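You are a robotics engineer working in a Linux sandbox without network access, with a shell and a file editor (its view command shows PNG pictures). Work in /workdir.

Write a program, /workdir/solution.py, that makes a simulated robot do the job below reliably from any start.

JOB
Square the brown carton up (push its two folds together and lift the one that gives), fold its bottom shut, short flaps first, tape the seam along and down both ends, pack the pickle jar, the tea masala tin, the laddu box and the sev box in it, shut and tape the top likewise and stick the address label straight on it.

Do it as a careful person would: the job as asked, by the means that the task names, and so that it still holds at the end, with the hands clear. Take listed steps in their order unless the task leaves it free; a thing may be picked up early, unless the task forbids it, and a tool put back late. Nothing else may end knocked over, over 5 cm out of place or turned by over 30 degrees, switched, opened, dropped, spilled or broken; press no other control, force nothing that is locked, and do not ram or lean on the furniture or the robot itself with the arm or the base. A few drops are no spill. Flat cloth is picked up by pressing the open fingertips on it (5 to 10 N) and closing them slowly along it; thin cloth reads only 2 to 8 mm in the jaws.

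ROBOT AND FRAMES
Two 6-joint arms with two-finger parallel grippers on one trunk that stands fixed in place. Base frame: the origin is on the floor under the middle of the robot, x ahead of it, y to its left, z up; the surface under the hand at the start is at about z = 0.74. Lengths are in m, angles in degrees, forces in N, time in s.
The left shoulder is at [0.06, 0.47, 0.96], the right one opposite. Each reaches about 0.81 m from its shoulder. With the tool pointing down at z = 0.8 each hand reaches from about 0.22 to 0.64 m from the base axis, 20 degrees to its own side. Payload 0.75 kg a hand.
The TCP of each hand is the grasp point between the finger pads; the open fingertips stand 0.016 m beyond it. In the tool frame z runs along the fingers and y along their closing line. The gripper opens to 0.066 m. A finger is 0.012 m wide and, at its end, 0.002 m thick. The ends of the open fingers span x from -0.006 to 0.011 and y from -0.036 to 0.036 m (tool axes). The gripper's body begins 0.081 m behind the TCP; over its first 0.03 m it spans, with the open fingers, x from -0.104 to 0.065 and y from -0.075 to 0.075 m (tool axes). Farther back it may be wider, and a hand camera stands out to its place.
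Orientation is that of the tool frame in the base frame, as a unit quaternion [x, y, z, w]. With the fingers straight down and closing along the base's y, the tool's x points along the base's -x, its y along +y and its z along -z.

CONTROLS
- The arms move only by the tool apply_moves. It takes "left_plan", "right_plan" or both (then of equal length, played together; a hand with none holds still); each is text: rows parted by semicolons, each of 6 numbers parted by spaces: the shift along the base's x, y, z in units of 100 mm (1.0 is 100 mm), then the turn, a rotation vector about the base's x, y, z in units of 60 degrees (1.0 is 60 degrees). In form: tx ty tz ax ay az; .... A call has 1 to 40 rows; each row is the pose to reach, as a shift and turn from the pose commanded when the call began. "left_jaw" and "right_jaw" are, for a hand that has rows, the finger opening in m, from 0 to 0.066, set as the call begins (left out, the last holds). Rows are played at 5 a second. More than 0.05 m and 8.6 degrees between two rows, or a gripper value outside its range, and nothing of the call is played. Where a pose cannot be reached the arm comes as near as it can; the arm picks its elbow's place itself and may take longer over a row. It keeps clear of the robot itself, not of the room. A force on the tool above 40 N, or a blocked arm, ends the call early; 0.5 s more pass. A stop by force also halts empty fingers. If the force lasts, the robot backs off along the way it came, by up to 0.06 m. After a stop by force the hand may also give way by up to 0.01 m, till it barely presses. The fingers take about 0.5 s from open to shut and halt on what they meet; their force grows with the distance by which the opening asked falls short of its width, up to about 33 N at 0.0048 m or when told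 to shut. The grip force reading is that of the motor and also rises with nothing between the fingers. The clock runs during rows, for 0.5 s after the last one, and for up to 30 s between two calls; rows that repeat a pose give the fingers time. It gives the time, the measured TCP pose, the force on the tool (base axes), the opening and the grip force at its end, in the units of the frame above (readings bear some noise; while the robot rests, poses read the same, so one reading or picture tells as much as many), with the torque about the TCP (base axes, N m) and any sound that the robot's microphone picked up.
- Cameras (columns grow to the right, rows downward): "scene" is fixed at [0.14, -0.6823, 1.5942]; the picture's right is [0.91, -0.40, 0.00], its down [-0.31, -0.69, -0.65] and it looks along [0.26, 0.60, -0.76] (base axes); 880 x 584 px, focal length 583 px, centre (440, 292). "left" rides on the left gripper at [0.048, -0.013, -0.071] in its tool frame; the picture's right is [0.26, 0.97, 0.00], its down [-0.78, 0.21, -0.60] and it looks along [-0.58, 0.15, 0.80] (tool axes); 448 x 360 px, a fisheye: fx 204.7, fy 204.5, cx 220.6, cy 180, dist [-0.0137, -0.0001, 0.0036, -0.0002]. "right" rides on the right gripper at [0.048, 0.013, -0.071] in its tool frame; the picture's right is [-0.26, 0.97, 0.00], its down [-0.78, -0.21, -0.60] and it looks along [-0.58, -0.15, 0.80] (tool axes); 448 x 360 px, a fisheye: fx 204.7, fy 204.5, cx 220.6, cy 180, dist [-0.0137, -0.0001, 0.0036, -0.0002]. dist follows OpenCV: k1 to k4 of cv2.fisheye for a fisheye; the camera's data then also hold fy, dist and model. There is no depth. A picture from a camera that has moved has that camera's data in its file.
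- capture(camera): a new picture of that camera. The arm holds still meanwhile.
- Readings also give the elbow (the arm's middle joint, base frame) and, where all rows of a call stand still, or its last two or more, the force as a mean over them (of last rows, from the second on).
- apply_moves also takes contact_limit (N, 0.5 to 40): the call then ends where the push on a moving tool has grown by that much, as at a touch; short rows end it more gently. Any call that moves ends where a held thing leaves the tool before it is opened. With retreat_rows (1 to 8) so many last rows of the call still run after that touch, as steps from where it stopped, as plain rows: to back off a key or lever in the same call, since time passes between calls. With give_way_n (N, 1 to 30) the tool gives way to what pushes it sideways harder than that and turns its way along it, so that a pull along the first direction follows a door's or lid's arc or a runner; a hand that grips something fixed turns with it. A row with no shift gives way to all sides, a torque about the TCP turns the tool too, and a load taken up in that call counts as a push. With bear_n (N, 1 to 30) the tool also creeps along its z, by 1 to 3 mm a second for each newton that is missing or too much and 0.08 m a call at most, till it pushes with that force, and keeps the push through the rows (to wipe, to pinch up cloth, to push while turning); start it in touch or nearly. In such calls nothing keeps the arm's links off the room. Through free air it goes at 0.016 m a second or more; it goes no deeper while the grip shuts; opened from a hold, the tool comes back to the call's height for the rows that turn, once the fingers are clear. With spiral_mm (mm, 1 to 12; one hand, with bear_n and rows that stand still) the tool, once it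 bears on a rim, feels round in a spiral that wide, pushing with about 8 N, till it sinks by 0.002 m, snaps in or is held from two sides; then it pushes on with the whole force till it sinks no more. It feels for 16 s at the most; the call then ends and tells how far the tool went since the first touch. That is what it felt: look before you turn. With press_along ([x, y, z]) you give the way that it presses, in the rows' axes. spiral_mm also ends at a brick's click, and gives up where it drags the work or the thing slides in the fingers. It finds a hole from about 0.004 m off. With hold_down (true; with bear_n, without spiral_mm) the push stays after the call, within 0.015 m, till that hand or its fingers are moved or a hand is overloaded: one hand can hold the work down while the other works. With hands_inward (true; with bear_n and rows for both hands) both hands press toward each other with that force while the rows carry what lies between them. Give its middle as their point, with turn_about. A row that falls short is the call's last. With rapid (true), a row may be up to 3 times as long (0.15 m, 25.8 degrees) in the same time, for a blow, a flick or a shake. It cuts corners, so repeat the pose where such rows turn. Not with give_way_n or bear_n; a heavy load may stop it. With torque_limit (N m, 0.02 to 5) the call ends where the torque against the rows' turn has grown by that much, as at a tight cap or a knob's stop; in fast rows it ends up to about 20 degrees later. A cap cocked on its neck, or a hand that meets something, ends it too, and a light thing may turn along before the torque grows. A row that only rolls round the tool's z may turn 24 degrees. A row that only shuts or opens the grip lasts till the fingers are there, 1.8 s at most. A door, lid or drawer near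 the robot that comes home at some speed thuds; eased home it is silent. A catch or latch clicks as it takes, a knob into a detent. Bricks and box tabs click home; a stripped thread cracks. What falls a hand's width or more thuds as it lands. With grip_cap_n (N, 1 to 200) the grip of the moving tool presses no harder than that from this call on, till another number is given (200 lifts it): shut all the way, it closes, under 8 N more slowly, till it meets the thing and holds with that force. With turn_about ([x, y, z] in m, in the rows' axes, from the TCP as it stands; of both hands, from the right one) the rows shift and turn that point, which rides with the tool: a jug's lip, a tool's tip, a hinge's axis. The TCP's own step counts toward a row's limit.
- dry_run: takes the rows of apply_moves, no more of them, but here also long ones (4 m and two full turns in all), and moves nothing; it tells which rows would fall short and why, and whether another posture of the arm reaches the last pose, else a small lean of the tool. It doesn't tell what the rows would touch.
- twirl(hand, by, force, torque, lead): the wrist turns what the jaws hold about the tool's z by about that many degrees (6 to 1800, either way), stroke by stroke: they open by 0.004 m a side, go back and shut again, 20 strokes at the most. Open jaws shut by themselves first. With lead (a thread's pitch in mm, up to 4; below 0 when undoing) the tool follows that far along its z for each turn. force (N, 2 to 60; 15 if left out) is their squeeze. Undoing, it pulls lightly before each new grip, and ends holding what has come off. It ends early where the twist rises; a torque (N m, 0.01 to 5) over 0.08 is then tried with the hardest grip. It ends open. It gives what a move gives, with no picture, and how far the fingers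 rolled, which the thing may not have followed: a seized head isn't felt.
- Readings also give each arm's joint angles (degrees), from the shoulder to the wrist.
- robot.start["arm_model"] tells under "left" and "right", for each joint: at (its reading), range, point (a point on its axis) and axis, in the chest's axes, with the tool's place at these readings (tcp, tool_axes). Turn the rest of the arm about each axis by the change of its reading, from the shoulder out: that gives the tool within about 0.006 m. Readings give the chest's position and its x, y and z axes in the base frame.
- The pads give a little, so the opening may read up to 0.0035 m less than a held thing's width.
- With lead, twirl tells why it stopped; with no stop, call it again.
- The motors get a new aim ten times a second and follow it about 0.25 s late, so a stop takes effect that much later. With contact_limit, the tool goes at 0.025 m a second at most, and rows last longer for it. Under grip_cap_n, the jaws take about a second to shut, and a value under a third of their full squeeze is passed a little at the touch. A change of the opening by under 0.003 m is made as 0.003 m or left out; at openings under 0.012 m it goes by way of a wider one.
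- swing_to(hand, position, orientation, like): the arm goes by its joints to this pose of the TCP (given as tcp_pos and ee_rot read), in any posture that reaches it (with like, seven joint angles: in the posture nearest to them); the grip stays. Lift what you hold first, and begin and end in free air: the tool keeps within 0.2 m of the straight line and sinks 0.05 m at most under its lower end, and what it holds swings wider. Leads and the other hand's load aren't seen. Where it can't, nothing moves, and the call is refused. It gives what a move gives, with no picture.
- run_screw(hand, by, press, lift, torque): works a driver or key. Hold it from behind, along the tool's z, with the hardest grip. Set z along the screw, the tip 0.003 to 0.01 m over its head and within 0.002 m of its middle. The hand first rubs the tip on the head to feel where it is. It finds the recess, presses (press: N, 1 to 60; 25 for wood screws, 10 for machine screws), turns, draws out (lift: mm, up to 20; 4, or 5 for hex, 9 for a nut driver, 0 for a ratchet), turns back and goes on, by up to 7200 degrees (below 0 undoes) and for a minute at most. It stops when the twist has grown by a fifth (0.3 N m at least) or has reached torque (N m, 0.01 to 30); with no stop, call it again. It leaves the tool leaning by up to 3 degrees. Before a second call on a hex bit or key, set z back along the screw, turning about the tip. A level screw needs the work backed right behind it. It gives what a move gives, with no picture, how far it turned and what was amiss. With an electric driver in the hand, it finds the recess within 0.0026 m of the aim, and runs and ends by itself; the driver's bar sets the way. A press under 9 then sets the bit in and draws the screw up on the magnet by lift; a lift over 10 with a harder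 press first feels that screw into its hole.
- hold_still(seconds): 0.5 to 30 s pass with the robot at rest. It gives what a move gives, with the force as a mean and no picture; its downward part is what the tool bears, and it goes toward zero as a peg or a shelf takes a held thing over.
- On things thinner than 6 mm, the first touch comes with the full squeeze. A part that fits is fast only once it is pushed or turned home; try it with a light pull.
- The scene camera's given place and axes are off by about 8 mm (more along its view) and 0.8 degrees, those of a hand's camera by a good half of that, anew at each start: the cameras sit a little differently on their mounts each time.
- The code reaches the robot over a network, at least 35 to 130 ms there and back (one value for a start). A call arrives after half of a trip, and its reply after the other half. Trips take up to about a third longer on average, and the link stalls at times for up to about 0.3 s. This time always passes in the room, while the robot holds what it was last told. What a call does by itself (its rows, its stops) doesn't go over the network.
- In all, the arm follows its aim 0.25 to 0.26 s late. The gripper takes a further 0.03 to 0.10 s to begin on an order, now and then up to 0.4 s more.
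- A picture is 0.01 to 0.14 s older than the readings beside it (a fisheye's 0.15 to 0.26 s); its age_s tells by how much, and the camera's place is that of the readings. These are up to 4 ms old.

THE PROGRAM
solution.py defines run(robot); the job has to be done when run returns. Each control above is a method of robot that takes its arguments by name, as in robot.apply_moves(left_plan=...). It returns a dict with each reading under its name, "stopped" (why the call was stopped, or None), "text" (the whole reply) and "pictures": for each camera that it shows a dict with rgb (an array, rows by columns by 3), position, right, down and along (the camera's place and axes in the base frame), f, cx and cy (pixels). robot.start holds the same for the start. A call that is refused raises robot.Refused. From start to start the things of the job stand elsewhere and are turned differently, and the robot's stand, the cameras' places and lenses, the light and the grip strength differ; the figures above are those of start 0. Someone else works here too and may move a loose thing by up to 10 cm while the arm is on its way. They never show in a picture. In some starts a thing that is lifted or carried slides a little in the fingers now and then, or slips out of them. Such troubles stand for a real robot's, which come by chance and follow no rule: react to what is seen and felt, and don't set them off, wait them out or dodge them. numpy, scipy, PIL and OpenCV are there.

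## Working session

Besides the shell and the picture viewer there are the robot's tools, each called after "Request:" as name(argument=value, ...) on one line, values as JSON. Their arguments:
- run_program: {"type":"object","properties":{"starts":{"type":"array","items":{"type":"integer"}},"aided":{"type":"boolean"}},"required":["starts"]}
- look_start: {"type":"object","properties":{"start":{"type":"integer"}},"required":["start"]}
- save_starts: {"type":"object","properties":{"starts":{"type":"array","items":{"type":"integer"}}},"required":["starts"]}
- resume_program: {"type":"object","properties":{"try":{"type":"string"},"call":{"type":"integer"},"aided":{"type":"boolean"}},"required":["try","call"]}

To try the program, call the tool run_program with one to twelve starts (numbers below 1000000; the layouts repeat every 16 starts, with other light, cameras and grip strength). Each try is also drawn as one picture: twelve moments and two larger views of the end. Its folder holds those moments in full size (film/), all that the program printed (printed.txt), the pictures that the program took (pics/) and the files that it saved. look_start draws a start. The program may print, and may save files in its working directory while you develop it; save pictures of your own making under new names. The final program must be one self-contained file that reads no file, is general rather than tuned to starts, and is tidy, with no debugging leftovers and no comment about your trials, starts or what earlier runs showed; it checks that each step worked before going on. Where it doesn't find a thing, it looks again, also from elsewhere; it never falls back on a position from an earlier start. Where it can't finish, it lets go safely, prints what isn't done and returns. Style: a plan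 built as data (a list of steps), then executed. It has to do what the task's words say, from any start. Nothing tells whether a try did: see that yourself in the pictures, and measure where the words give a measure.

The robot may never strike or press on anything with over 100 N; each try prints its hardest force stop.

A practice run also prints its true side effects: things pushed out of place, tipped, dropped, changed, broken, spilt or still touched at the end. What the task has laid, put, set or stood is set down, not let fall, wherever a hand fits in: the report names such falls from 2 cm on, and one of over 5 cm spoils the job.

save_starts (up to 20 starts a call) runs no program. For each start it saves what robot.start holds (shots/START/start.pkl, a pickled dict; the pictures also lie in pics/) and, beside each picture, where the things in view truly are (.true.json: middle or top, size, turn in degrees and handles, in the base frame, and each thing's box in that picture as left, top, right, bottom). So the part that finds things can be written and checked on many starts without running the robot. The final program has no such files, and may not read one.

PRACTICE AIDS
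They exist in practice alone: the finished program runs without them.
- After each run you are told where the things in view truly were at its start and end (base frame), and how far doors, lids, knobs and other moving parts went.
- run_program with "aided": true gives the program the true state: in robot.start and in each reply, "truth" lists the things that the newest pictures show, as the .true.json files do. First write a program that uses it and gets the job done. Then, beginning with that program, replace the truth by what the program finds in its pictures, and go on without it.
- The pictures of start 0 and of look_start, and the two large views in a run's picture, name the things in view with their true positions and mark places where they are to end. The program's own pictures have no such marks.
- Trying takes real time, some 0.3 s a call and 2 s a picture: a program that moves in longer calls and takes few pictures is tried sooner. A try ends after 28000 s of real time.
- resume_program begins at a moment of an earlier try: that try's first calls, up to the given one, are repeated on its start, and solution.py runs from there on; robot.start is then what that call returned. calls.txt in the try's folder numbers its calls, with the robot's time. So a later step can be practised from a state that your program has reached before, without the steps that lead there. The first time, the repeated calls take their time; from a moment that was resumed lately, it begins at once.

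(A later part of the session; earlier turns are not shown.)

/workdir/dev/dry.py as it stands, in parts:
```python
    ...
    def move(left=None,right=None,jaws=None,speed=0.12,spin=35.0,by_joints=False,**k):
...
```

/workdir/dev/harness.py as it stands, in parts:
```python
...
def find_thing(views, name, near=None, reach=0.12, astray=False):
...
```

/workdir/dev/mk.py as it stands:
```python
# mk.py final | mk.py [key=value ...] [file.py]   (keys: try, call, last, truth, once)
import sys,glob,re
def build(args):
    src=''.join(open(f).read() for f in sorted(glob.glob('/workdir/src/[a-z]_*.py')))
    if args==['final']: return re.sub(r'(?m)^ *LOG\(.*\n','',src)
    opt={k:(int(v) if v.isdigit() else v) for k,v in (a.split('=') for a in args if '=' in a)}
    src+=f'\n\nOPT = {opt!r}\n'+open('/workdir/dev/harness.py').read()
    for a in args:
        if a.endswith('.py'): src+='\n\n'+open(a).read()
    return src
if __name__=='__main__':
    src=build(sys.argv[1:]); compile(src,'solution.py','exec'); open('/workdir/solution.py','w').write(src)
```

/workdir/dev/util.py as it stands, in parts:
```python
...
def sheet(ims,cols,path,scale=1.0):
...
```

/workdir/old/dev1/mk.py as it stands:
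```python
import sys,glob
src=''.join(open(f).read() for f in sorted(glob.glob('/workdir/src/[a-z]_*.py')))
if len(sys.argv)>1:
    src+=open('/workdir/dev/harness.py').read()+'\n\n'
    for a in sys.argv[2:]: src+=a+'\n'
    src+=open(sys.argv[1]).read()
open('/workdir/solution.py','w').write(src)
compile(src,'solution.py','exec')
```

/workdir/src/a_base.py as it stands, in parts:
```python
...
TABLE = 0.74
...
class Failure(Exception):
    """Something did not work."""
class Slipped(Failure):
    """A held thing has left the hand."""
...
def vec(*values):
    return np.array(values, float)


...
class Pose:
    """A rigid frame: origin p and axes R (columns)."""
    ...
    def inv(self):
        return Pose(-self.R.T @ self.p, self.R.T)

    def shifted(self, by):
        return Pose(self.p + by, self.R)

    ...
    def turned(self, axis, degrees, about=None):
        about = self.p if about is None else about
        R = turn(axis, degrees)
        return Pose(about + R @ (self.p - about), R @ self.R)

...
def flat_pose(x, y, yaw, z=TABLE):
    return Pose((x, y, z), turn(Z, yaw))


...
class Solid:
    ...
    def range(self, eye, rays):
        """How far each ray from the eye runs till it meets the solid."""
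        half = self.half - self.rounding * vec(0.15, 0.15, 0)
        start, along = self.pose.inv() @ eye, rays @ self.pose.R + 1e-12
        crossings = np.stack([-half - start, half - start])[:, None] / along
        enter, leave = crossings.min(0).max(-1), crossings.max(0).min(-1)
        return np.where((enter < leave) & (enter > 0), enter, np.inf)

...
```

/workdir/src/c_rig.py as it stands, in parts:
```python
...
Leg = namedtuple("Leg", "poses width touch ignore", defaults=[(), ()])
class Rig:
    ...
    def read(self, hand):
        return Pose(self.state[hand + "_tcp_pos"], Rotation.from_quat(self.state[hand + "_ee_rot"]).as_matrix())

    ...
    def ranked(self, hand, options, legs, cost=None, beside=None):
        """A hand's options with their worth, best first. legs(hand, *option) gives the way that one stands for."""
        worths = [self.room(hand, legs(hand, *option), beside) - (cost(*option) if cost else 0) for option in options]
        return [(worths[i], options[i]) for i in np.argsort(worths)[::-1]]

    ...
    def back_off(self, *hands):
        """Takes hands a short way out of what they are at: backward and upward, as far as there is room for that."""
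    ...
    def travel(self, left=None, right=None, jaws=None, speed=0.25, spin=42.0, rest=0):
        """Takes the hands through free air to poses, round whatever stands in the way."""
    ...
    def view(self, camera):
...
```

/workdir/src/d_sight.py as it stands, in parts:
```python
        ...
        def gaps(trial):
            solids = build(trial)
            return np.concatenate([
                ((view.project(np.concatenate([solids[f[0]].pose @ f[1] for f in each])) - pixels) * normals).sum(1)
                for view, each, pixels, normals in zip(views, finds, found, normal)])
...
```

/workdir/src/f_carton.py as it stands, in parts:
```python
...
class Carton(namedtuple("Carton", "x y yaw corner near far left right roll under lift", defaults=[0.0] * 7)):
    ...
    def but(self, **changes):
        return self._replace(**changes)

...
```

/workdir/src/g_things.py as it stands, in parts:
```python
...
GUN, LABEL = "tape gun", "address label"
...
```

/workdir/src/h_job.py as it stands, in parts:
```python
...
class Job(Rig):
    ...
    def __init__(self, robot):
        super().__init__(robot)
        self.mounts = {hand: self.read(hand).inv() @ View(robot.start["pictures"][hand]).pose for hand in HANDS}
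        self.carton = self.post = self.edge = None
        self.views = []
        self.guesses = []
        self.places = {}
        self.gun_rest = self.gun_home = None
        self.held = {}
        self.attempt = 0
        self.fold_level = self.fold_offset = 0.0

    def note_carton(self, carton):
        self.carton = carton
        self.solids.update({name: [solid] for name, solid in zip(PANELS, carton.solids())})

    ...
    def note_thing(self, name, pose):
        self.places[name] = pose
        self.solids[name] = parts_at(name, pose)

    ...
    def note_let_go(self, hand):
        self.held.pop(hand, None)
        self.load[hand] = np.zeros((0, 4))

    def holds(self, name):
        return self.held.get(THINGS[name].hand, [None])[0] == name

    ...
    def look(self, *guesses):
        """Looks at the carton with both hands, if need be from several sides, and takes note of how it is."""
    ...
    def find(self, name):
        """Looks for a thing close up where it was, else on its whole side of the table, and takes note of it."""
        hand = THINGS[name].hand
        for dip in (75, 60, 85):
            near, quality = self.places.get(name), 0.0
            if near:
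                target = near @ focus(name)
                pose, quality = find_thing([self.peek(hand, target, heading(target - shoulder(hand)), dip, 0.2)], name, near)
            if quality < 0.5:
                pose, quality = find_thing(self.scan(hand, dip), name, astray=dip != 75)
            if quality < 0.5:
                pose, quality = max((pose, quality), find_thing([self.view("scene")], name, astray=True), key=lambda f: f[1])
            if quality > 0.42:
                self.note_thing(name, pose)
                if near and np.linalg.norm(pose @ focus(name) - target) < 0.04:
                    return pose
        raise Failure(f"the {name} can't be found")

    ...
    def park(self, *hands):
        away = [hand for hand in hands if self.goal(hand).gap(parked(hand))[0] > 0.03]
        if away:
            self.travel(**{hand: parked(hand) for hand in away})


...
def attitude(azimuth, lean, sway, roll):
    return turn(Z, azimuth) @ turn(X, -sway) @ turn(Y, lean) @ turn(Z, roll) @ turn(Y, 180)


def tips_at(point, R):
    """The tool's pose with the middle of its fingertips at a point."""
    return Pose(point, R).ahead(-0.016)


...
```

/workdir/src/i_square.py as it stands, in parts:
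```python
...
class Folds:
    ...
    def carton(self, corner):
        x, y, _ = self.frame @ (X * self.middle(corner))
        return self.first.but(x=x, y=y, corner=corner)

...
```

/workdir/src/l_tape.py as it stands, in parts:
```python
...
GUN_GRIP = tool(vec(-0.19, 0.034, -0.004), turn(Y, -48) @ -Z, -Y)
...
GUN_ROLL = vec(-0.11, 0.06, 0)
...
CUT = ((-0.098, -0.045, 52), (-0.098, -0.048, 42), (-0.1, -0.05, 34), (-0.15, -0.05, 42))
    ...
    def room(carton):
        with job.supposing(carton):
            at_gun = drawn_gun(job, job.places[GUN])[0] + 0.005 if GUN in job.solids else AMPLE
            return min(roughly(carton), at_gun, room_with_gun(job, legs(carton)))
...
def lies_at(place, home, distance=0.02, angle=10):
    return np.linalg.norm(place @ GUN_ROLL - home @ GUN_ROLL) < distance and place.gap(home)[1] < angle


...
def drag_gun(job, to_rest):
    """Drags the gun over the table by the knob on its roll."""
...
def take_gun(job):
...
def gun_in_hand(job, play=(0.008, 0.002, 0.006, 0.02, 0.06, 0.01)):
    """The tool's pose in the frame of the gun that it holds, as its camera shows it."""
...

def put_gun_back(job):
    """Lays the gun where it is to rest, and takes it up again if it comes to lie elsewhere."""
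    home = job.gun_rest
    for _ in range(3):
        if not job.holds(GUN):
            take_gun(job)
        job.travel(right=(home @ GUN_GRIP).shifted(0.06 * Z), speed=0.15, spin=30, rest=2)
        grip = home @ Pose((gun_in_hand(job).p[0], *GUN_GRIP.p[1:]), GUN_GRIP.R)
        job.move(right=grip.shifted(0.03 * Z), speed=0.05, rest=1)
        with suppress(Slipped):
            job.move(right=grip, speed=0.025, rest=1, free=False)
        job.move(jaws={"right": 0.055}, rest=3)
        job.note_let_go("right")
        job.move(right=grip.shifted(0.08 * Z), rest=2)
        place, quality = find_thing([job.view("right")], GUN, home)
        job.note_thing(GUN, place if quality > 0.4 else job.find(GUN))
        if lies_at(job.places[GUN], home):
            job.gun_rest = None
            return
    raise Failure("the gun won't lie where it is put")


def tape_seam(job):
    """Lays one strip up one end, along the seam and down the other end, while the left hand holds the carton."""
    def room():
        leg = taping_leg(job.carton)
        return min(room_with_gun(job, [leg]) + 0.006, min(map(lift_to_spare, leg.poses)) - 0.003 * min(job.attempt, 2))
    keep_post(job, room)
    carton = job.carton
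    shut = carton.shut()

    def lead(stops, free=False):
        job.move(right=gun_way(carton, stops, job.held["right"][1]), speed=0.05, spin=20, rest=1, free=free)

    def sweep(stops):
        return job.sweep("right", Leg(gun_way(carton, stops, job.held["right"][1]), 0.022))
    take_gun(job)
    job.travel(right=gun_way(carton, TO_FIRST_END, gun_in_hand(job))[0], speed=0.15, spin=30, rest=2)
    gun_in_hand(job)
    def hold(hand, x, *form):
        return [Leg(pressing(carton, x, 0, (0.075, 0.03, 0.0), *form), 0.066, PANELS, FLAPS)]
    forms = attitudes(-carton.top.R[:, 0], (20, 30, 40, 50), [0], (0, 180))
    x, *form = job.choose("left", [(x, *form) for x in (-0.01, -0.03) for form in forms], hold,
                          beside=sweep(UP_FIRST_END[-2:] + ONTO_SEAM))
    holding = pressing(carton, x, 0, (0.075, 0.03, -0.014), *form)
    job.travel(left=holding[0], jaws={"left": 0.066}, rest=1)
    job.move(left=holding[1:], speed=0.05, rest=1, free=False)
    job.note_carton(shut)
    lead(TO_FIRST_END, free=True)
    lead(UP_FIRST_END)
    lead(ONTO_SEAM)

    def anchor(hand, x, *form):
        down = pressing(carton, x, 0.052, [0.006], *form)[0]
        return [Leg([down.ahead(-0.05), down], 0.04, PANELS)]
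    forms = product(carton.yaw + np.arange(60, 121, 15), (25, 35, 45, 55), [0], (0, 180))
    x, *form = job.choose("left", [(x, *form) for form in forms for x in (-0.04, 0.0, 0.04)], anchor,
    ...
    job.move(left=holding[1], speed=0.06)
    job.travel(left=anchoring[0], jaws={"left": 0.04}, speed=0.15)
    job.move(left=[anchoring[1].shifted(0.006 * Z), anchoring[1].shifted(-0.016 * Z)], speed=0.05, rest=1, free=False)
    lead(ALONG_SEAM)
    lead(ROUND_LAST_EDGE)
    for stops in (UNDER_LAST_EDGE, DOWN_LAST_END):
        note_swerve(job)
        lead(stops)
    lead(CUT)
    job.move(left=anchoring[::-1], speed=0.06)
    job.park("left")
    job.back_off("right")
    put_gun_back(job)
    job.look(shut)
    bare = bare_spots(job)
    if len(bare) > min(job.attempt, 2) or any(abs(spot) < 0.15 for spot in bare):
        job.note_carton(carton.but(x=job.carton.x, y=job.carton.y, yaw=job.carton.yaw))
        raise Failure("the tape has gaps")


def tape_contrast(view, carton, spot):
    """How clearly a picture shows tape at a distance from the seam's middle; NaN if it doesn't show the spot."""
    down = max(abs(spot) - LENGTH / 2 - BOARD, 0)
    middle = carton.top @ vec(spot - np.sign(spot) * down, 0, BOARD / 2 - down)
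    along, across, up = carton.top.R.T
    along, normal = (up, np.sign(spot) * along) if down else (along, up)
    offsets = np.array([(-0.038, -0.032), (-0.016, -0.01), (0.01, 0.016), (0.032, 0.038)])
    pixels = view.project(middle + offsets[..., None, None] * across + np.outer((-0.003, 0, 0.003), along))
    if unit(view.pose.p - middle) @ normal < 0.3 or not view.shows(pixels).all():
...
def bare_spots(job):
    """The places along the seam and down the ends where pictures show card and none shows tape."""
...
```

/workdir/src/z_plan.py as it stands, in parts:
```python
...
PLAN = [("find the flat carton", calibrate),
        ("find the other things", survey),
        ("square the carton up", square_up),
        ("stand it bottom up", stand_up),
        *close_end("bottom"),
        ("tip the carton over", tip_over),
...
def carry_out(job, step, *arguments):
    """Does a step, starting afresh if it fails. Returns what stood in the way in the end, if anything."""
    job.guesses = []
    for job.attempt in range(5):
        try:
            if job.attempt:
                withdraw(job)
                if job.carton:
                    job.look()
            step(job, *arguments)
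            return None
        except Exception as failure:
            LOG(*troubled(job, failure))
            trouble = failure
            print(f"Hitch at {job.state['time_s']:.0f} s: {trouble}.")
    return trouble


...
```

```bash
cd /workdir; cat src/m_pack.py
```

```text
# ---------------------------------------------------------------- packing

# Where each of the goods stands in the carton, the level of the floor there, and how it leans to keep a finger off the wall.
BERTHS = {JAR: (-0.059, 0.034, -0.042, 0), TIN: (-0.058, -0.033, -0.042, 0),
          LADDU: (0.069, 0.0, -0.042, -12), SEV: (0.009, 0.0, -0.046, 0)}


def berth(carton, name, about_face=0):
    x, y, floor, lean = BERTHS[name]
    half = THINGS[name].parts[0].half
    return carton.pose @ Pose((x, y, floor + half[2] + half[0] * abs(cos_sin(lean)[1])), turn(Y, lean) @ turn(Z, about_face))


def is_packed(job, name):
    return (np.abs(job.carton.pose.inv() @ job.places[name].p)[:2] < (LENGTH / 2, WIDTH / 2)).all()


def set_down(job, place):
    """Lowers what the left hand holds to a place, lets go of it and draws the hand out upward."""
    name, grip = job.held["left"]
    job.move(left=place.ahead(0.02) @ grip, speed=0.06)
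    if job.pose("left").p[2] > (place @ grip).p[2] + 0.03:
        raise Failure(f"something is in the way of the {name}")
    job.note_thing(name, place)
    job.move(left=(place @ grip).shifted(-0.001 * Z), speed=0.04, rest=1, free=False)
    job.move(jaws={"left": 2 * THINGS[name].parts[0].half[0] + 0.007}, rest=3, grip_cap_n=200)
    job.note_let_go("left")
    clear = (place @ grip).ahead(-0.03)
    job.move(left=[clear, clear.shifted(0.11 * place.R[:, 2])], speed=0.08, rest=2)


def put_back(job):
    name, grip = job.held["left"]
    job.travel(left=(job.places[name] @ grip).shifted(0.09 * Z), speed=0.2, rest=2)
    set_down(job, job.places[name])


def pack(job, name):
    """Takes one of the goods by its top and sets it down in the carton."""
    body = THINGS[name].parts[0]
    keep_post(job)
    for walls in (("left", "right"), ("far", "near")):
        if job.attempt > 1 and max(getattr(job.carton, wall) for wall in walls) > -28:
            spread_flaps(job, *walls)
    job.park("right")
    place = job.find(name)
    if is_packed(job, name):
        return

    def grip_at(pitch):
        return tool(vec(0, 0, body.half[2] - 0.014), turn(X, pitch) @ -Z, X).ahead(-0.016)

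    def legs(hand, yaw, pitch, about_face):
        taken, packed = place @ Pose(R=turn(Z, yaw)) @ grip_at(pitch), berth(job.carton, name, about_face)
        return [Leg([taken.shifted(0.08 * Z), taken], 0.066, ignore=(name,)),
                Leg([packed.ahead(height) @ grip_at(pitch) for height in (0.13, 0)], 2 * body.half[0] + 0.007, WALLS + GOODS)]
    options = product(range(0, 360, 15) if body.rounding else (0, 180), range(-30, 31, 10), (0, 180))
    yaw, pitch, about_face = job.choose("left", options, legs, lambda yaw, pitch, about_face: 2e-4 * abs(pitch))
    grip = grip_at(pitch)
    taken = legs("left", yaw, pitch, about_face)[0].poses[-1]
    job.travel(left=taken.shifted(0.06 * Z), jaws={"left": 0.066}, rest=2)
    seen = job.confirm(name)
    taken = taken.shifted(seen.p - place.p) if body.rounding else seen @ place.inv() @ taken
    job.move(left=taken.shifted(0.025 * Z), speed=0.06, rest=1)
    job.move(left=taken, speed=0.05, rest=1)
    job.move(jaws={"left": 0.0}, rest=6, free=False, grip_cap_n=20)
    if job.width("left") < 0.03:
        raise Failure(f"the {name} was missed")
    job.places[name] = taken @ grip.inv()
    job.note_held("left", name, grip, np.array([(0, y, 0, 0.036) for y in ((0,) if body.rounding else (-0.02, 0.02))]))
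    job.move(left=taken.shifted(0.09 * Z), speed=0.08)
    job.travel(left=berth(job.carton, name, about_face).ahead(0.12) @ grip, speed=0.2, rest=2)
    job.confirm_carton("left")
    packed = berth(job.carton, name, about_face)
    job.move(left=packed.ahead(0.1) @ grip, speed=0.05, rest=1)
    set_down(job, packed)
    job.confirm_carton("left")


def check_packing(job):
    """Looks into the carton, and packs what isn't in it after all."""
    for _ in range(3):
        job.look()
        views = [job.peek("left", job.carton.pose.p, heading(job.carton.pose.p - shoulder("left")), 80, 0.25)]
        fits = {name: find_thing(views, name, berth(job.carton, name)) for name in GOODS}
        missing = [name for name, (_, quality) in fits.items() if quality < 0.4]
        if not missing:
            return [job.solids.pop(name, None) for name in GOODS]
        for name in missing:
            pack(job, name)
    raise Failure("not all the goods are in the carton")


# ---------------------------------------------------------------- the label

LABEL_BALLS = np.array([(*(turn(Y, 43) @ vec(x, y, 0) - 0.057 * X), 0.02) for x in (0.04, 0.095) for y in (-0.02, 0.02)])
PULL = (vec(-0.043, 0, 0.026), vec(-0.033, 0, 0.075), vec(-0.033, 0, 0.135))


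def label_grip(swing, dip, camera_up):
    """The tool's pose in the label's frame, with its pads on the end that stands out from the feeder."""
    R = turn(Y, dip)
    return tool(vec(-0.048, 0, 0), R @ turn(Z, swing) @ X, R @ Z * (swing if camera_up else -swing)).ahead(-0.016)


def label_spots(carton):
    """The places where the label lies straight on the carton's top."""
    return [carton.top @ Pose((0, across, BOARD / 2), turn(Z, about_face)) for across in (-0.02, 0.02) for about_face in (0, 180)]


def laying(spot, grip):
    """The way of the hand that lays the hanging label down, free end first, without dragging it."""
    heights = (0.07, 0.06, 0.05, 0.04, 0.03, 0.024)
    return [spot @ grip.shifted(vec(0.1 - np.sqrt(0.01 - height ** 2), 0, height)) for height in heights]


def label_leg(spot, grip):
    """The hand's way as it lays the label and draws its fingers off the end."""
    way = laying(spot, grip)
    return Leg([way[0], way[-1], way[-1].shifted(-0.05 * spot.R[:, 0])], 0.008, PANELS)


def pinning(spot, height, *form):
    """The pose of the left hand with its fingertips over the label's free end."""
    return tips_at(spot @ vec(0.04, 0, height), attitude(*form))


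def pin_choice(job, spot):
    """The left hand's options for pinning the label at a spot, and the ways that they stand for."""
    forms = attitudes(job.carton.top.R[:, 1], (10, 25, 40), (-40, -20, 0, 20, 40), range(0, 360, 30))
    return forms, lambda hand, *form: [Leg([pinning(spot, height, *form) for height in (0.04, 0.004)], 0.0, PANELS)]


def rated_spots(job):
    """The places for the label, each with the room that the left hand lacks there."""
    return [(spot, AMPLE - job.ranked("left", *pin_choice(job, spot))[0][0]) for spot in label_spots(job.carton)]


def take_label(job):
    """Pulls the label off its feeder, with a grip from which it can be laid on the carton."""
    job.note_let_go("right")
    place = job.find(LABEL)

    def legs(hand, spot, lack, *form):
        grip = label_grip(*form)
        return [Leg([place @ grip.shifted(by) for by in (PULL[0], -0.035 * X, 0 * X)], 0.03, [LABEL]), label_leg(spot, grip)]

    def cost(spot, lack, swing, dip, camera_up):
        return 0.7 * lack + 1e-4 * (abs(abs(swing) - 65) + abs(dip - 30)) + 0.008 * (not camera_up)
    forms = list(product([*range(-90, -39, 5), *range(40, 91, 5)], (25, 30, 38), (True, False)))
    *_, swing, dip, camera_up = job.choose("right", [spot + form for spot in rated_spots(job) for form in forms], legs, cost)
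    grip = label_grip(swing, dip, camera_up)
    job.travel(right=place @ grip.shifted(vec(-0.035, 0, 0.015)), jaws={"right": 0.066}, rest=2)
    place = job.confirm(LABEL) if camera_up else place
    job.move(right=[place @ grip.shifted(-back * X) for back in (0.035, 0.017)], jaws={"right": 0.03}, speed=0.04, rest=1)
    job.move(right=place @ grip, speed=0.04, rest=1)
    job.move(jaws={"right": 0.0}, rest=4, free=False)
    job.note_held("right", LABEL, grip, LABEL_BALLS)
    job.move(right=[place @ grip.shifted(by) for by in PULL], speed=0.05)


def pin_label(job, spot, form):
    """Presses the left fingertips on the label, further and further till the carton holds them well back."""
    job.travel(left=pinning(spot, 0.04, *form), jaws={"left": 0.0}, rest=1)
    job.move(left=pinning(spot, 0.008, *form), speed=0.05, rest=1)
    for height in (-0.005, -0.009, -0.013, -0.017):
        job.move(left=pinning(spot, height, *form), speed=0.03, rest=2, free=False)
        if job.pose("left").p[2] - job.goal("left").p[2] > 0.008:
            break


def lay_label(job):
    """Lays the label on the carton; the left hand pins it there while the right one lets go.

    The right jaws shut again afterwards, so that they hold the label anew if it has stayed on a finger."""
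    grip = job.held["right"][1]
    job.note_held("right", LABEL, grip, LABEL_BALLS)
    spot, _ = job.choose("right", rated_spots(job), lambda hand, spot, lack: [label_leg(spot, grip)],
                         lambda spot, lack: 0.7 * lack)
    way = laying(spot, grip)
    form = job.choose("left", *pin_choice(job, spot), beside=job.sweep("right", Leg(way[-1:], 0.008)))
    job.travel(right=way[0].shifted(0.03 * Z), rest=2)
    job.note_held("right", LABEL, grip, LABEL_BALLS[:0])
    job.move(right=way, speed=0.04, rest=1)
    pin_label(job, spot, form)
    loose = way[-1].shifted(0.003 * Z)
    job.move(right=loose, jaws={"right": 0.008}, rest=4, free=False)
    job.move(right=loose.shifted(-0.05 * spot.R[:, 0]), speed=0.03, free=False)
    job.back_off("right")
    job.move(left=[pinning(spot, height, *form) for height in (0.008, 0.04)], jaws={"right": 0.0})


def label_on_feeder(job):
    target = job.places[LABEL] @ focus(LABEL)
    view = job.peek("right", target, heading(target - shoulder("right")), 75, 0.28)
    return find_thing([view], LABEL, job.places[LABEL])[1] > 0.5


def label_on_carton(job):
    """Where the last look shows the label on the carton's top, or None."""
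    def pose(values):
        return job.carton.top @ flat_pose(*values, BOARD / 2)

    def build(values):
        return [THINGS[LABEL].parts[-1].placed(pose(values))]

    def score(values):
        return overlap(job.views, build(values)) if (np.abs(values[:2]) < (0.05, 0.04)).all() else -np.inf
    starts = [vec(0, across, 0) for across in (-0.02, 0.02)]
    starts += [climb(score, start, (0.01, 0.01, 8))[0] for start in starts]
    values, quality = max((fit_edges(job.views, build, start, vec(0.005, 0.005, 4)) for start in starts), key=lambda fit: fit[1])
    LOG('  label', values, round(quality, 2))
    return pose(values) if quality > 0.6 else None


def stick_label(job):
    if label_on_carton(job) is None:
        job.park("left")
        if not job.holds(LABEL) or label_on_feeder(job):
            take_label(job)
        lay_label(job)
        job.look()
    if label_on_carton(job) is None:
        raise Failure("the label isn't on the carton")
    job.note_let_go("right")


def smooth_label(job):
    """Presses the label on from end to end, with a fingertip near each of its long edges."""
    spot = label_on_carton(job) or label_spots(job.carton)[0]

    def dabs(heights, *form):
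        return [tips_at(spot @ vec(x, 0, z), attitude(*form)) for x in np.linspace(0.048, -0.048, 5) for z in heights]

    def legs(hand, *form):
        return [Leg(dabs([0.003], *form), 0.054, PANELS)]
    choice = attitudes(spot.R[:, 0], range(-40, 41, 10), [0], (0, 180)), legs, lambda azimuth, lean, *_: 1e-4 * abs(lean)
    hand = max(HANDS, key=lambda hand: job.ranked(hand, *choice)[0][0])
    job.park(other(hand))
    way = dabs((0.012, -0.008, 0.012), *job.choose(hand, *choice))
    job.travel(**{hand: way[0].shifted(0.02 * Z)}, jaws={hand: 0.054})
    job.move(**{hand: way + [way[-1].shifted(0.03 * Z)]}, speed=0.04)
    job.look()
    spot = label_on_carton(job)
    if spot is None or abs(wrap(heading(spot.R[:, 0]) - job.carton.yaw, 180)) > 8:
        raise Failure("the label doesn't lie straight on the carton")
```

```bash
cd /workdir; cat > /tmp/e.py <<'E'
import sys; sys.path.insert(0,'/workdir/dev'); from ed import sub
sub('h_job.py','''        for dip in (75, 60, 85):
            near, quality = self.places.get(name), 0.0
''','''        for dip in (75, 60, 85, 70):
            near, quality, astray = self.places.get(name), 0.0, dip != 75 and name != LABEL
''')
sub('h_job.py','''name, astray=dip != 75)
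            if quality < 0.5:
''','''name, astray=astray)
            if quality < 0.5 and astray:
''')
sub('h_job.py','''"""Looks for a thing close up where it was, else on its whole side of the table, and takes note of it."""''','''"""Looks for a thing close up where it was, else on its side of the table and then farther, and takes note of it."""''')
sub('h_job.py','''        self.carton = self.post = self.edge = None
''','''        self.carton = self.untaped = self.post = self.edge = None
''')
s=open('/workdir/src/l_tape.py').read()
a=s.index('def put_gun_back(job):'); b=s.index('    def room():\n        leg = taping_leg')
s=s[:a]+'''def lay_gun(job, home):
    job.travel(right=(home @ GUN_GRIP).shifted(0.06 * Z), speed=0.15, spin=30, rest=2)
    grip = home @ Pose((gun_in_hand(job).p[0], *GUN_GRIP.p[1:]), GUN_GRIP.R)
    job.move(right=grip.shifted(0.03 * Z), speed=0.05, rest=1)
    with suppress(Slipped):
        job.move(right=grip, speed=0.025, rest=1, free=False)
    job.move(jaws={"right": 0.055}, rest=3)
    job.note_let_go("right")
    job.note_thing(GUN, home)
    job.move(right=grip.shifted(0.08 * Z), rest=2)
    place, quality = find_thing([job.view("right")], GUN, home)
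    job.note_thing(GUN, place if quality > 0.4 else job.find(GUN))


def put_gun_back(job):
    """Lays the gun where it is to rest, and takes it up again if it comes to lie elsewhere."""
    home = job.gun_rest
    for _ in range(3):
        if not job.holds(GUN) and not lies_at(job.find(GUN), home):
            take_gun(job)
        if job.holds(GUN):
            lay_gun(job, home)
        if lies_at(job.places[GUN], home):
            job.gun_rest = None
            return
    raise Failure("the gun won't lie where it is put")


def lay_strip(job):
    """Lays one strip up one end, along the seam and down the other end, while the left hand holds the carton."""
'''+s[b:]
open('/workdir/src/l_tape.py','w').write(s)
sub('l_tape.py','''    carton = job.carton
    shut = carton.shut()
''','''    carton = job.carton
''')
sub('l_tape.py','''    job.note_carton(shut)
''','''    job.note_carton(carton.shut())
''')
sub('l_tape.py','''    lead(CUT)
    job.move(left=anchoring[::-1], speed=0.06)
    job.park("left")
    job.back_off("right")
    put_gun_back(job)
    job.look(shut)
    bare = bare_spots(job)
    if len(bare) > min(job.attempt, 2) or any(abs(spot) < 0.15 for spot in bare):
        job.note_carton(carton.but(x=job.carton.x, y=job.carton.y, yaw=job.carton.yaw))
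        raise Failure("the tape has gaps")
''','''    lead(CUT)
    job.untaped = carton
    job.move(left=anchoring[::-1], speed=0.06)
    job.park("left")
    job.back_off("right")


def tape_seam(job):
    """Lays the strip unless that is done, puts the gun down and makes sure that the tape has no gaps."""
    if job.untaped is None:
        lay_strip(job)
    if job.gun_rest:
        put_gun_back(job)
    job.look(job.carton.shut())
    bare = bare_spots(job)
    untaped, job.untaped = job.untaped, None
    if len(bare) > min(job.attempt, 2) or any(abs(spot) < 0.15 for spot in bare):
        job.note_carton(untaped.but(x=job.carton.x, y=job.carton.y, yaw=job.carton.yaw))
        raise Failure("the tape has gaps")
''')
sub('z_plan.py','for job.attempt in range(5):','for job.attempt in range(6):')
E
python3 /tmp/e.py; grep -n "def shut" -A3 src/f_carton.py; grep -n "range(5)\|def carry_out" dev/harness.py; cat > /tmp/exp2.py <<'E'
def drop_test(job, x, y, z, yaw):
    if job.attempt == 0:
        take_gun(job)
        home = job.gun_rest
        spot = flat_pose(*((home @ GUN_ROLL)[:2] + (x, y)), yaw, home.p[2] + z) @ Pose(-GUN_ROLL)
        job.travel(right=spot @ GUN_GRIP, speed=0.15, spin=30, rest=1)
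        job.move(jaws={"right": 0.05}, rest=3)
        job.move(jaws={"right": 0.0}, rest=3)
        raise Slipped("dropped on purpose")
    if job.gun_rest:
        put_gun_back(job)
def twist_test(job, dx, dy, dyaw):
    if job.attempt == 0:
        start = job.find(GUN)
        job.gun_rest = start
        roll = Pose(GUN_ROLL)
        ends = [start.turned(Z, s * dyaw, start @ GUN_ROLL).shifted(vec(dx, dy, 0) * min(1, 2 * s)) for s in np.linspace(0, 1, 9)]
        ends = [start.shifted(vec(dx, dy, 0) * s) for s in np.linspace(0, 1, 4)] + [start.turned(Z, s * dyaw, start @ GUN_ROLL).shifted(vec(dx, dy, 0)) for s in np.linspace(0, 1, 7)[1:]]
        knob = (start @ GUN_ROLL) * (1, 1, 0) + (TABLE + 0.0515) * Z
        def legs(hand, az):
            return [Leg([e @ start.inv() @ tips_at(knob, attitude(az, 0, 0, 0)) for e in ends], 0.052, ignore=(GUN, "table", "leaflet"))]
        az, = job.ranked("right", [(a,) for a in range(0, 360, 20)], legs)[0][1]
        global plan_drag
        keep_plan, plan_drag = plan_drag, lambda job, to_rest: (ends, start.inv() @ tips_at(knob, attitude(az, 0, 0, 0)))
        try:
            drag_gun(job, False)
        finally:
            plan_drag = keep_plan
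        job.note_thing(GUN, start)
        raise Slipped("twisted on purpose")
    if job.gun_rest:
        put_gun_back(job)
PLAN[2:] = [("twist", twist_test, 0.14, -0.03, 130), ("drop", drop_test, 0.03, -0.04, 0.09, 10), ("drop", drop_test, 0.12, -0.02, 0.16, -10)]
E
python3 dev/mk.py /tmp/exp2.py
```

```text
26:    def shut(self):
27-        return Carton(*self[:3], *[90.0] * 5, *self[8:])
28-
29-    @property
```

Request:
run_program(starts=[5,2,11], aided=true)

```text
start 5: the program ran to its end; ended at 555 s after 289 calls; force stops 0; side effects: none; picture: runs/099_start5/film.png
truly, at the start (base frame, m): pickle jar middle [0.531, 0.226, 0.78], turned 168.0 degrees; brown carton inside top [0.364, 0.035, 0.813], turned -87.0 degrees; tea masala tin middle [0.441, 0.259, 0.779], turned 154.0 degrees; laddu box middle [0.567, 0.322, 0.764], turned 163.0 degrees; sev box middle [0.477, 0.356, 0.766], turned 163.0 degrees; address label middle [0.383, -0.459, 0.815], turned -84.0 degrees; brown carton back bottom flap middle [0.33, -0.107, 0.751], turned to 0.0 degrees (shut 90.0, open 0.0); brown carton front bottom flap middle [0.323, 0.033, 0.742], turned to 0.0 degrees (shut 90.0, open 0.0); brown carton left bottom flap middle [0.325, 0.068, 0.748], turned to 0.0 degrees (shut 90.0, open 0.0); brown carton right bottom flap middle [0.336, -0.142, 0.744], turned to -0.0 degrees (shut 90.0, open 0.0); brown carton back wall middle [0.414, -0.102, 0.751], turned to 178.0 degrees (shut 90.0, open 0.0); brown carton left wall middle [0.404, 0.072, 0.748], turned to 2.0 degrees (shut 90.0, open 0.0); yellow tray middle [0.505, 0.294, 0.746], turned 160.0 degrees; brown carton right wall middle [0.416, -0.138, 0.744], turned to 2.0 degrees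 (shut 90.0, open 0.0); brown carton left top flap middle [0.484, 0.077, 0.748], turned to 0.0 degrees (shut 90.0, open 0.0); brown carton back top flap middle [0.498, -0.098, 0.751], turned to 0.0 degrees (shut 90.0, open 0.0)
truly, at the end (base frame, m): brown carton middle [0.406, 0.037, 0.742], turned -87.0 degrees; pickle jar middle [0.531, 0.226, 0.78], turned 168.0 degrees; brown carton inside top [0.364, 0.035, 0.813], turned -87.0 degrees; tea masala tin middle [0.441, 0.259, 0.779], turned 154.0 degrees; laddu box middle [0.567, 0.322, 0.764], turned 163.0 degrees; sev box middle [0.477, 0.356, 0.766], turned 163.0 degrees; address label middle [0.383, -0.459, 0.815], turned -84.0 degrees; label feeder middle [0.409, -0.456, 0.777], turned -84.0 degrees; red tape gun middle [0.485, -0.374, 0.786], turned -4.0 degrees; yellow tray middle [0.505, 0.294, 0.746], turned 160.0 degrees; brown carton right bottom flap middle [0.336, -0.142, 0.744], turned to -0.0 degrees (shut 90.0, open 0.0); brown carton right wall middle [0.416, -0.138, 0.744], turned to 2.0 degrees (shut 90.0, open 0.0); brown carton back bottom flap middle [0.33, -0.107, 0.751], turned to 0.0 degrees (shut 90.0, open 0.0); brown carton back wall middle [0.414, -0.102, 0.751], turned to 178.0 degrees (shut 90.0, open 0.0); folded yellow t-shirt middle [0.483, -0.759, 0.77], turned -89.0 degrees; folded yellow t-shirt middle [0.487, -0.755, 0.75], turned -91.0 degrees
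truly, parts that move: brown carton back bottom flap turns from 90 (shut) to 0 (open) degrees: 0 at the start, 0 to 0 on the way, 0 at the end; brown carton front bottom flap turns from 90 (shut) to 0 (open) degrees: 0 at the start, 0 to 0 on the way, 0 at the end; brown carton left bottom flap turns from 90 (shut) to 0 (open) degrees: 0 at the start, 0 to 0 on the way, 0 at the end; brown carton right bottom flap turns from 90 (shut) to 0 (open) degrees: -0 at the start, -0 to -0 on the way, -0 at the end; brown carton back wall turns from 90 (shut) to 0 (open) degrees: 178 at the start, 178 to 178 on the way, 178 at the end; brown carton left wall turns from 90 (shut) to 0 (open) degrees: 2 at the start, 2 to 2 on the way, 2 at the end; brown carton right wall turns from 90 (shut) to 0 (open) degrees: 2 at the start, 2 to 2 on the way, 2 at the end; brown carton left top flap turns from 90 (shut) to 0 (open) degrees: 0 at the start, 0 to 0 on the way, 0 at the end
Hitch at 86 s: twisted on purpose.
Hitch at 163 s: dropped on purpose.
Hitch at 230 s: the tape gun can't be found.
Hitch at 325 s: the tape gun can't be found.
Hitch at 396 s: the tape gun can't be found.
Hitch at 487 s: the tape gun can't be found.
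Hitch at 545 s: the tape gun can't be found.
Stopped, as the tape gun can't be found. Not done: drop; drop

start 2: the program ran to its end; ended at 497 s after 261 calls; force stops 0; side effects: none; picture: runs/099_start2/film.png
truly, at the start (base frame, m): brown carton middle [0.393, 0.153, 0.742], turned -62.0 degrees; pickle jar middle [0.377, 0.381, 0.78], turned 110.0 degrees; brown carton inside top [0.356, 0.133, 0.813], turned -62.0 degrees; tea masala tin middle [0.356, 0.474, 0.779], turned 96.0 degrees; laddu box middle [0.477, 0.402, 0.764], turned 105.0 degrees; sev box middle [0.457, 0.496, 0.766], turned 105.0 degrees; address label middle [0.44, -0.348, 0.815], turned -90.0 degrees; brown carton front bottom flap middle [0.319, 0.113, 0.742], turned to 0.0 degrees (shut 90.0, open 0.0); brown carton back bottom flap middle [0.385, -0.01, 0.751], turned to 0.0 degrees (shut 90.0, open 0.0); brown carton left bottom flap middle [0.306, 0.146, 0.748], turned to 0.0 degrees (shut 90.0, open 0.0); brown carton right bottom flap middle [0.405, -0.039, 0.744], turned to -0.0 degrees (shut 90.0, open 0.0); brown carton back wall middle [0.459, 0.029, 0.751], turned to 178.0 degrees (shut 90.0, open 0.0); brown carton left wall middle [0.377, 0.184, 0.748], turned to 2.0 degrees (shut 90.0, open 0.0); brown carton right wall middle [0.476, -0.002, 0.744], turned to 2.0 degrees (shut 90.0, open 0.0); yellow tray middle [0.42, 0.439, 0.746], turned 102.0 degrees; brown carton front top flap middle [0.467, 0.192, 0.742], turned to 0.0 degrees (shut 90.0, open 0.0)
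truly, at the end (base frame, m): brown carton middle [0.393, 0.153, 0.742], turned -62.0 degrees; pickle jar middle [0.377, 0.381, 0.78], turned 110.0 degrees; brown carton inside top [0.356, 0.133, 0.813], turned -62.0 degrees; tea masala tin middle [0.356, 0.474, 0.779], turned 96.0 degrees; laddu box middle [0.477, 0.402, 0.764], turned 105.0 degrees; sev box middle [0.457, 0.496, 0.766], turned 105.0 degrees; address label middle [0.44, -0.348, 0.815], turned -90.0 degrees; yellow tray middle [0.42, 0.439, 0.746], turned 102.0 degrees; label feeder middle [0.466, -0.347, 0.777], turned -90.0 degrees; red tape gun middle [0.473, -0.258, 0.786], turned 2.0 degrees; brown carton left top flap middle [0.447, 0.221, 0.748], turned to 0.0 degrees (shut 90.0, open 0.0); brown carton left wall middle [0.377, 0.184, 0.748], turned to 2.0 degrees (shut 90.0, open 0.0); folded yellow t-shirt middle [0.484, -0.659, 0.77], turned -89.0 degrees; folded yellow t-shirt middle [0.487, -0.655, 0.75], turned -91.0 degrees; brown carton front top flap middle [0.467, 0.192, 0.742], turned to 0.0 degrees (shut 90.0, open 0.0); brown carton left bottom flap middle [0.306, 0.146, 0.748], turned to 0.0 degrees (shut 90.0, open 0.0)
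truly, parts that move: brown carton front bottom flap turns from 90 (shut) to 0 (open) degrees: 0 at the start, 0 to 0 on the way, 0 at the end; brown carton back bottom flap turns from 90 (shut) to 0 (open) degrees: 0 at the start, 0 to 0 on the way, 0 at the end; brown carton left bottom flap turns from 90 (shut) to 0 (open) degrees: 0 at the start, 0 to 0 on the way, 0 at the end; brown carton right bottom flap turns from 90 (shut) to 0 (open) degrees: -0 at the start, -0 to -0 on the way, -0 at the end; brown carton back wall turns from 90 (shut) to 0 (open) degrees: 178 at the start, 178 to 178 on the way, 178 at the end; brown carton left wall turns from 90 (shut) to 0 (open) degrees: 2 at the start, 2 to 2 on the way, 2 at the end; brown carton right wall turns from 90 (shut) to 0 (open) degrees: 2 at the start, 2 to 2 on the way, 2 at the end; brown carton front top flap turns from 90 (shut) to 0 (open) degrees: 0 at the start, 0 to 0 on the way, 0 at the end
Hitch at 78 s: the right arm can't follow its path.
Hitch at 114 s: dropped on purpose.
Hitch at 177 s: the tape gun can't be found.
Hitch at 248 s: the tape gun can't be found.
Hitch at 319 s: the tape gun can't be found.
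Hitch at 409 s: the tape gun can't be found.
Hitch at 481 s: the tape gun can't be found.
Stopped, as the tape gun can't be found. Not done: drop; drop

start 11: the program ran to its end; ended at 386 s after 208 calls; force stops 0; side effects: none; picture: runs/099_start11/film.png
truly, at the start (base frame, m): brown carton middle [0.462, -0.07, 0.742], turned -82.0 degrees; pickle jar middle [0.337, 0.314, 0.78], turned 38.0 degrees; brown carton inside top [0.42, -0.076, 0.813], turned -82.0 degrees; tea masala tin middle [0.421, 0.362, 0.779], turned 24.0 degrees; laddu box middle [0.388, 0.225, 0.764], turned 33.0 degrees; sev box middle [0.472, 0.272, 0.766], turned 33.0 degrees; address label middle [0.421, -0.551, 0.815], turned -90.0 degrees; yellow tray middle [0.406, 0.29, 0.746], turned 30.0 degrees; brown carton left bottom flap middle [0.378, -0.046, 0.748], turned to 0.0 degrees (shut 90.0, open 0.0); brown carton front bottom flap middle [0.379, -0.082, 0.742], turned to 0.0 degrees (shut 90.0, open 0.0); brown carton left wall middle [0.457, -0.035, 0.748], turned to 2.0 degrees (shut 90.0, open 0.0); brown carton back bottom flap middle [0.399, -0.22, 0.751], turned to 0.0 degrees (shut 90.0, open 0.0); brown carton right bottom flap middle [0.408, -0.254, 0.744], turned to -0.0 degrees (shut 90.0, open 0.0); brown carton left top flap middle [0.536, -0.024, 0.748], turned to 0.0 degrees (shut 90.0, open 0.0); brown carton back wall middle [0.482, -0.208, 0.751], turned to 178.0 degrees (shut 90.0, open 0.0); brown carton front top flap middle [0.545, -0.058, 0.742], turned to 0.0 degrees (shut 90.0, open 0.0)
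truly, at the end (base frame, m): brown carton middle [0.462, -0.07, 0.742], turned -82.0 degrees; pickle jar middle [0.337, 0.314, 0.78], turned 38.0 degrees; brown carton inside top [0.42, -0.076, 0.813], turned -82.0 degrees; tea masala tin middle [0.421, 0.362, 0.779], turned 24.0 degrees; laddu box middle [0.388, 0.225, 0.764], turned 33.0 degrees; sev box middle [0.472, 0.272, 0.766], turned 33.0 degrees; address label middle [0.421, -0.551, 0.815], turned -90.0 degrees; red tape gun middle [0.478, -0.383, 0.769], turned -3.0 degrees; label feeder middle [0.447, -0.551, 0.777], turned -90.0 degrees; brown carton left wall middle [0.457, -0.035, 0.748], turned to 2.0 degrees (shut 90.0, open 0.0); brown carton left bottom flap middle [0.378, -0.046, 0.748], turned to 0.0 degrees (shut 90.0, open 0.0); brown carton right bottom flap middle [0.408, -0.254, 0.744], turned to -0.0 degrees (shut 90.0, open 0.0); brown carton front bottom flap middle [0.379, -0.082, 0.742], turned to 0.0 degrees (shut 90.0, open 0.0); brown carton left top flap middle [0.536, -0.024, 0.748], turned to 0.0 degrees (shut 90.0, open 0.0); brown carton back bottom flap middle [0.399, -0.22, 0.751], turned to 0.0 degrees (shut 90.0, open 0.0); brown carton front top flap middle [0.545, -0.058, 0.742], turned to 0.0 degrees (shut 90.0, open 0.0)
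truly, parts that move: brown carton left bottom flap turns from 90 (shut) to 0 (open) degrees: 0 at the start, 0 to 0 on the way, 0 at the end; brown carton front bottom flap turns from 90 (shut) to 0 (open) degrees: 0 at the start, 0 to 0 on the way, 0 at the end; brown carton left wall turns from 90 (shut) to 0 (open) degrees: 2 at the start, 2 to 2 on the way, 2 at the end; brown carton back bottom flap turns from 90 (shut) to 0 (open) degrees: 0 at the start, 0 to 0 on the way, 0 at the end; brown carton right bottom flap turns from 90 (shut) to 0 (open) degrees: -0 at the start, -0 to -0 on the way, -0 at the end; brown carton left top flap turns from 90 (shut) to 0 (open) degrees: 0 at the start, 0 to 0 on the way, 0 at the end; brown carton back wall turns from 90 (shut) to 0 (open) degrees: 178 at the start, 178 to 178 on the way, 178 at the end; brown carton front top flap turns from 90 (shut) to 0 (open) degrees: 0 at the start, 0 to 0 on the way, 0 at the end
Hitch at 86 s: twisted on purpose.
Hitch at 155 s: the right arm can't follow its path.
Hitch at 166 s: the right arm can't follow its path.
Hitch at 225 s: dropped on purpose.
Hitch at 315 s: dropped on purpose.
```

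```bash
cd /workdir; for s in 5 11; do grep -n "^==\|!!\|drag \|find \[.*gun\|draw \|path " runs/099_start$s/log.txt | cut -c1-190 | head -42; done; cd dev;  cat > /tmp/t.py <<'E'
from off import *
import glob
fs=[]
for s in (5,2):
    f=sorted(glob.glob(f'/workdir/runs/099_start{s}/pics/*_right.png'))
    fs+=f[-15:-11]
sheet(fs,4,'/tmp/a.png')
E
PYTHONPATH=/workdir/dev:$PYTHONPATH python3 /tmp/t.py
```

```text
1:== 0 find the flat carton [0] sim 0 real 0
19:== 1 find the other things [32] sim 51 real 74
32:  find [40] tape gun [ 587. -350.] -5.4 q0.81 1.1s err [ 5. -3.] 0.6
34:== 2 twist [40] sim 63 real 98
37:  find [42] tape gun [ 587. -349.] -5.0 q0.70 0.3s err [ 5. -2.] 1.0
39:  find [44] tape gun [ 587. -349.] -4.9 q0.79 0.1s err [ 5. -1.] 1.1
46:!! [51] attempt 0 Slipped('twisted on purpose') [('twist_test', 3015)]
58:  find [61] tape gun [ 708. -546.] -31.3 q0.08 0.3s err [ -48. -199.] -42.3
63:  find [65] tape gun [ 764. -344.] 12.3 q0.76 1.2s err [8. 3.] 1.3
66:  find [67] tape gun [ 762. -346.] 12.3 q0.73 0.3s err [6. 1.] 1.3
69:  find [69] tape gun [ 761. -347.] 12.3 q0.76 0.3s err [5. 0.] 1.3
70:  draw 0.0004 10
72:  find [71] tape gun [ 762. -345.] 12.2 q0.77 0.1s err [6. 2.] 1.2
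84:  find [82] tape gun [ 592. -348.] -4.1 q0.72 0.3s err [ 6. -1.] 0.9
85:== 3 drop [82] sim 138 real 216
88:  find [84] tape gun [ 591. -349.] -3.9 q0.76 0.3s err [ 5. -2.] 1.1
89:  draw 0.0173 0
91:  find [86] tape gun [ 592. -348.] -4.2 q0.75 0.1s err [ 6. -1.] 0.8
99:!! [93] attempt 0 Slipped('dropped on purpose') [('drop_test', 2994)]
111:  find [103] tape gun [ 622. -474.] -16.7 q0.21 0.3s err [ -0. -40.] -12.7
116:  find [107] tape gun [ 329. -109.] 45.0 q0.00 1.1s err [-293.  324.] 49.0
119:  find [109] tape gun [ 639. -415.] -4.5 q0.23 0.3s err [17. 19.] -0.5
124:  find [113] tape gun [ 121. -323.] 176.9 q0.36 4.9s err [-501.  110.] 0.9
125:  find [114] tape gun [ 645. -400.] -2.3 q0.44 4.0s err [22. 34.] 1.7
128:  find [116] tape gun [ 619. -531.] -29.6 q0.06 0.3s err [ -3. -97.] -25.6
133:  find [120] tape gun [ 113. -272.] 166.2 q0.15 4.8s err [-510.  162.] -9.8
134:  find [121] tape gun [ 639. -341.] 10.8 q0.35 3.9s err [17. 93.] 14.8
137:  find [123] tape gun [ 639. -504.] -23.6 q0.12 0.3s err [ 17. -71.] -19.6
142:  find [127] tape gun [ 115. -323.] 176.6 q0.34 5.0s err [-507.  110.] 0.6
143:  find [128] tape gun [ 798. -371.] 8.2 q0.32 4.0s err [176.  63.] 12.2
144:!! [128] attempt 1 Failure("the tape gun can't be found") [('drop_test', 2996), ('put_gun_back', 2288), ('find', 1303)]
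156:  find [138] tape gun [ 606. -507.] -26.3 q0.14 0.3s err [-16. -73.] -22.3
161:  find [142] tape gun [ 329. -129.] 45.0 q0.00 1.1s err [-293.  304.] 49.0
164:  find [144] tape gun [ 637. -495.] -21.8 q0.12 0.3s err [ 15. -61.] -17.8
169:  find [148] tape gun [ 136. -325.] 176.8 q0.38 4.6s err [-486.  109.] 0.8
170:  find [149] tape gun [ 642. -403.] -3.2 q0.46 3.9s err [20. 31.] 0.8
173:  find [151] tape gun [ 631. -506.] -23.7 q0.11 0.3s err [  9. -72.] -19.7
178:  find [155] tape gun [ 329. -174.] 45.0 q0.00 1.0s err [-293.  259.] 49.0
181:  find [157] tape gun [ 641. -492.] -20.5 q0.16 0.3s err [ 19. -58.] -16.5
186:  find [161] tape gun [ 118. -320.] 176.3 q0.30 4.9s err [-504.  113.] 0.3
187:  find [162] tape gun [ 729. -184.] 47.2 q0.42 4.0s err [107. 250.] 51.2
190:  find [164] tape gun [ 618. -533.] -30.2 q0.03 0.3s err [ -5. -99.] -26.2
1:== 0 find the flat carton [0] sim 0 real 0
19:== 1 find the other things [32] sim 51 real 73
32:  find [40] tape gun [ 614. -436.] 5.3 q0.84 1.2s err [ -7. -11.] -0.7
34:== 2 twist [40] sim 64 real 98
37:  find [42] tape gun [ 613. -437.] 5.2 q0.77 0.3s err [ -8. -12.] -0.8
39:  find [44] tape gun [ 613. -436.] 5.4 q0.80 0.1s err [ -8. -11.] -0.6
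46:!! [51] attempt 0 Slipped('twisted on purpose') [('twist_test', 3015)]
58:  find [61] tape gun [ 775. -461.] 10.3 q0.80 0.3s err [ -5. -12.] -0.7
61:  find [63] tape gun [ 772. -460.] 10.8 q0.81 0.4s err [ -8. -11.] -0.2
64:  find [65] tape gun [ 772. -460.] 10.9 q0.69 0.3s err [ -8. -11.] -0.1
65:  drag [ 0.652 -0.422  0.771] 11 [ 0.502 -0.392  0.771] 0 0.0054 0.0163 15
67:  find [67] tape gun [ 773. -461.] 10.7 q0.62 0.1s err [ -7. -11.] -0.3
76:  find [75] tape gun [ 784. -454.] 11.0 q0.77 0.3s err [ -6. -11.] 0.0
77:  draw -0.005 5
79:  find [77] tape gun [ 785. -457.] 10.4 q0.78 0.1s err [ -5. -14.] -0.6
88:   path right [  10.   27.  147. -175.   43.   -1.] 0.3799
89:!! [85] attempt 1 Failure("the right arm can't follow its path") [('twist_test', 3017), ('put_gun_back', 2291), ('lay_gun', 2275), ('_spied', 2935), ('move', 416), ('_paced', 600)]
98:   path right [  10.   26.  148. -175.   42.   -1.] 0.3819
99:!! [92] recovery 2 Failure("the right arm can't follow its path") [('withdraw', 2691), ('put_gun_back', 2291), ('lay_gun', 2275), ('_spied', 2935), ('move', 416), ('_paced', 600)]
110:  find [103] tape gun [ 616. -438.] 4.9 q0.74 0.3s err [ -8. -12.] -1.1
116:== 3 drop [107] sim 191 real 303
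119:  find [109] tape gun [ 615. -438.] 5.2 q0.73 0.3s err [ -9. -12.] -0.8
120:  draw 0.0116 10
122:  find [111] tape gun [ 616. -436.] 5.2 q0.82 0.1s err [ -8. -10.] -0.8
130:!! [119] attempt 0 Slipped('dropped on purpose') [('drop_test', 2994)]
142:  find [129] tape gun [ 670. -512.] 1.7 q0.72 0.3s err [ -7. -11.] -0.3
145:  find [131] tape gun [ 669. -514.] 1.3 q0.78 0.3s err [ -8. -13.] -0.7
148:  find [133] tape gun [ 667. -513.] 1.2 q0.75 0.3s err [ -9. -12.] -0.8
149:  drag [ 0.556 -0.456  0.771] 1 [ 0.556 -0.396  0.771] -15 0.004 0.0195 0
151:  find [135] tape gun [ 668. -513.] 1.6 q0.78 0.1s err [ -8. -12.] -0.4
160:  find [143] tape gun [ 648. -487.] -15.0 q0.69 0.3s err [ -8. -12.] -0.0
161:  draw 0.0171 0
163:  find [145] tape gun [ 649. -486.] -15.3 q0.80 0.1s err [ -7. -11.] -0.3
175:  find [156] tape gun [ 607. -452.] -4.5 q0.79 0.3s err [ -7. -11.] -0.5
176:== 4 drop [156] sim 289 real 451
179:  find [158] tape gun [ 605. -453.] -4.4 q0.70 0.3s err [ -8. -11.] -0.4
180:  draw 0.0166 0
182:  find [160] tape gun [ 606. -452.] -4.5 q0.77 0.1s err [ -7. -10.] -0.5
191:!! [167] attempt 0 Slipped('dropped on purpose') [('drop_test', 2994)]
203:  find [177] tape gun [ 794. -171.] 33.8 q0.00 0.3s err [  6. 289.] 23.8
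208:  find [181] tape gun [ 783. -471.] 9.7 q0.85 1.2s err [ -6. -11.] -0.3
211:  find [183] tape gun [ 782. -470.] 10.1 q0.79 0.3s err [ -7. -10.] 0.1
```

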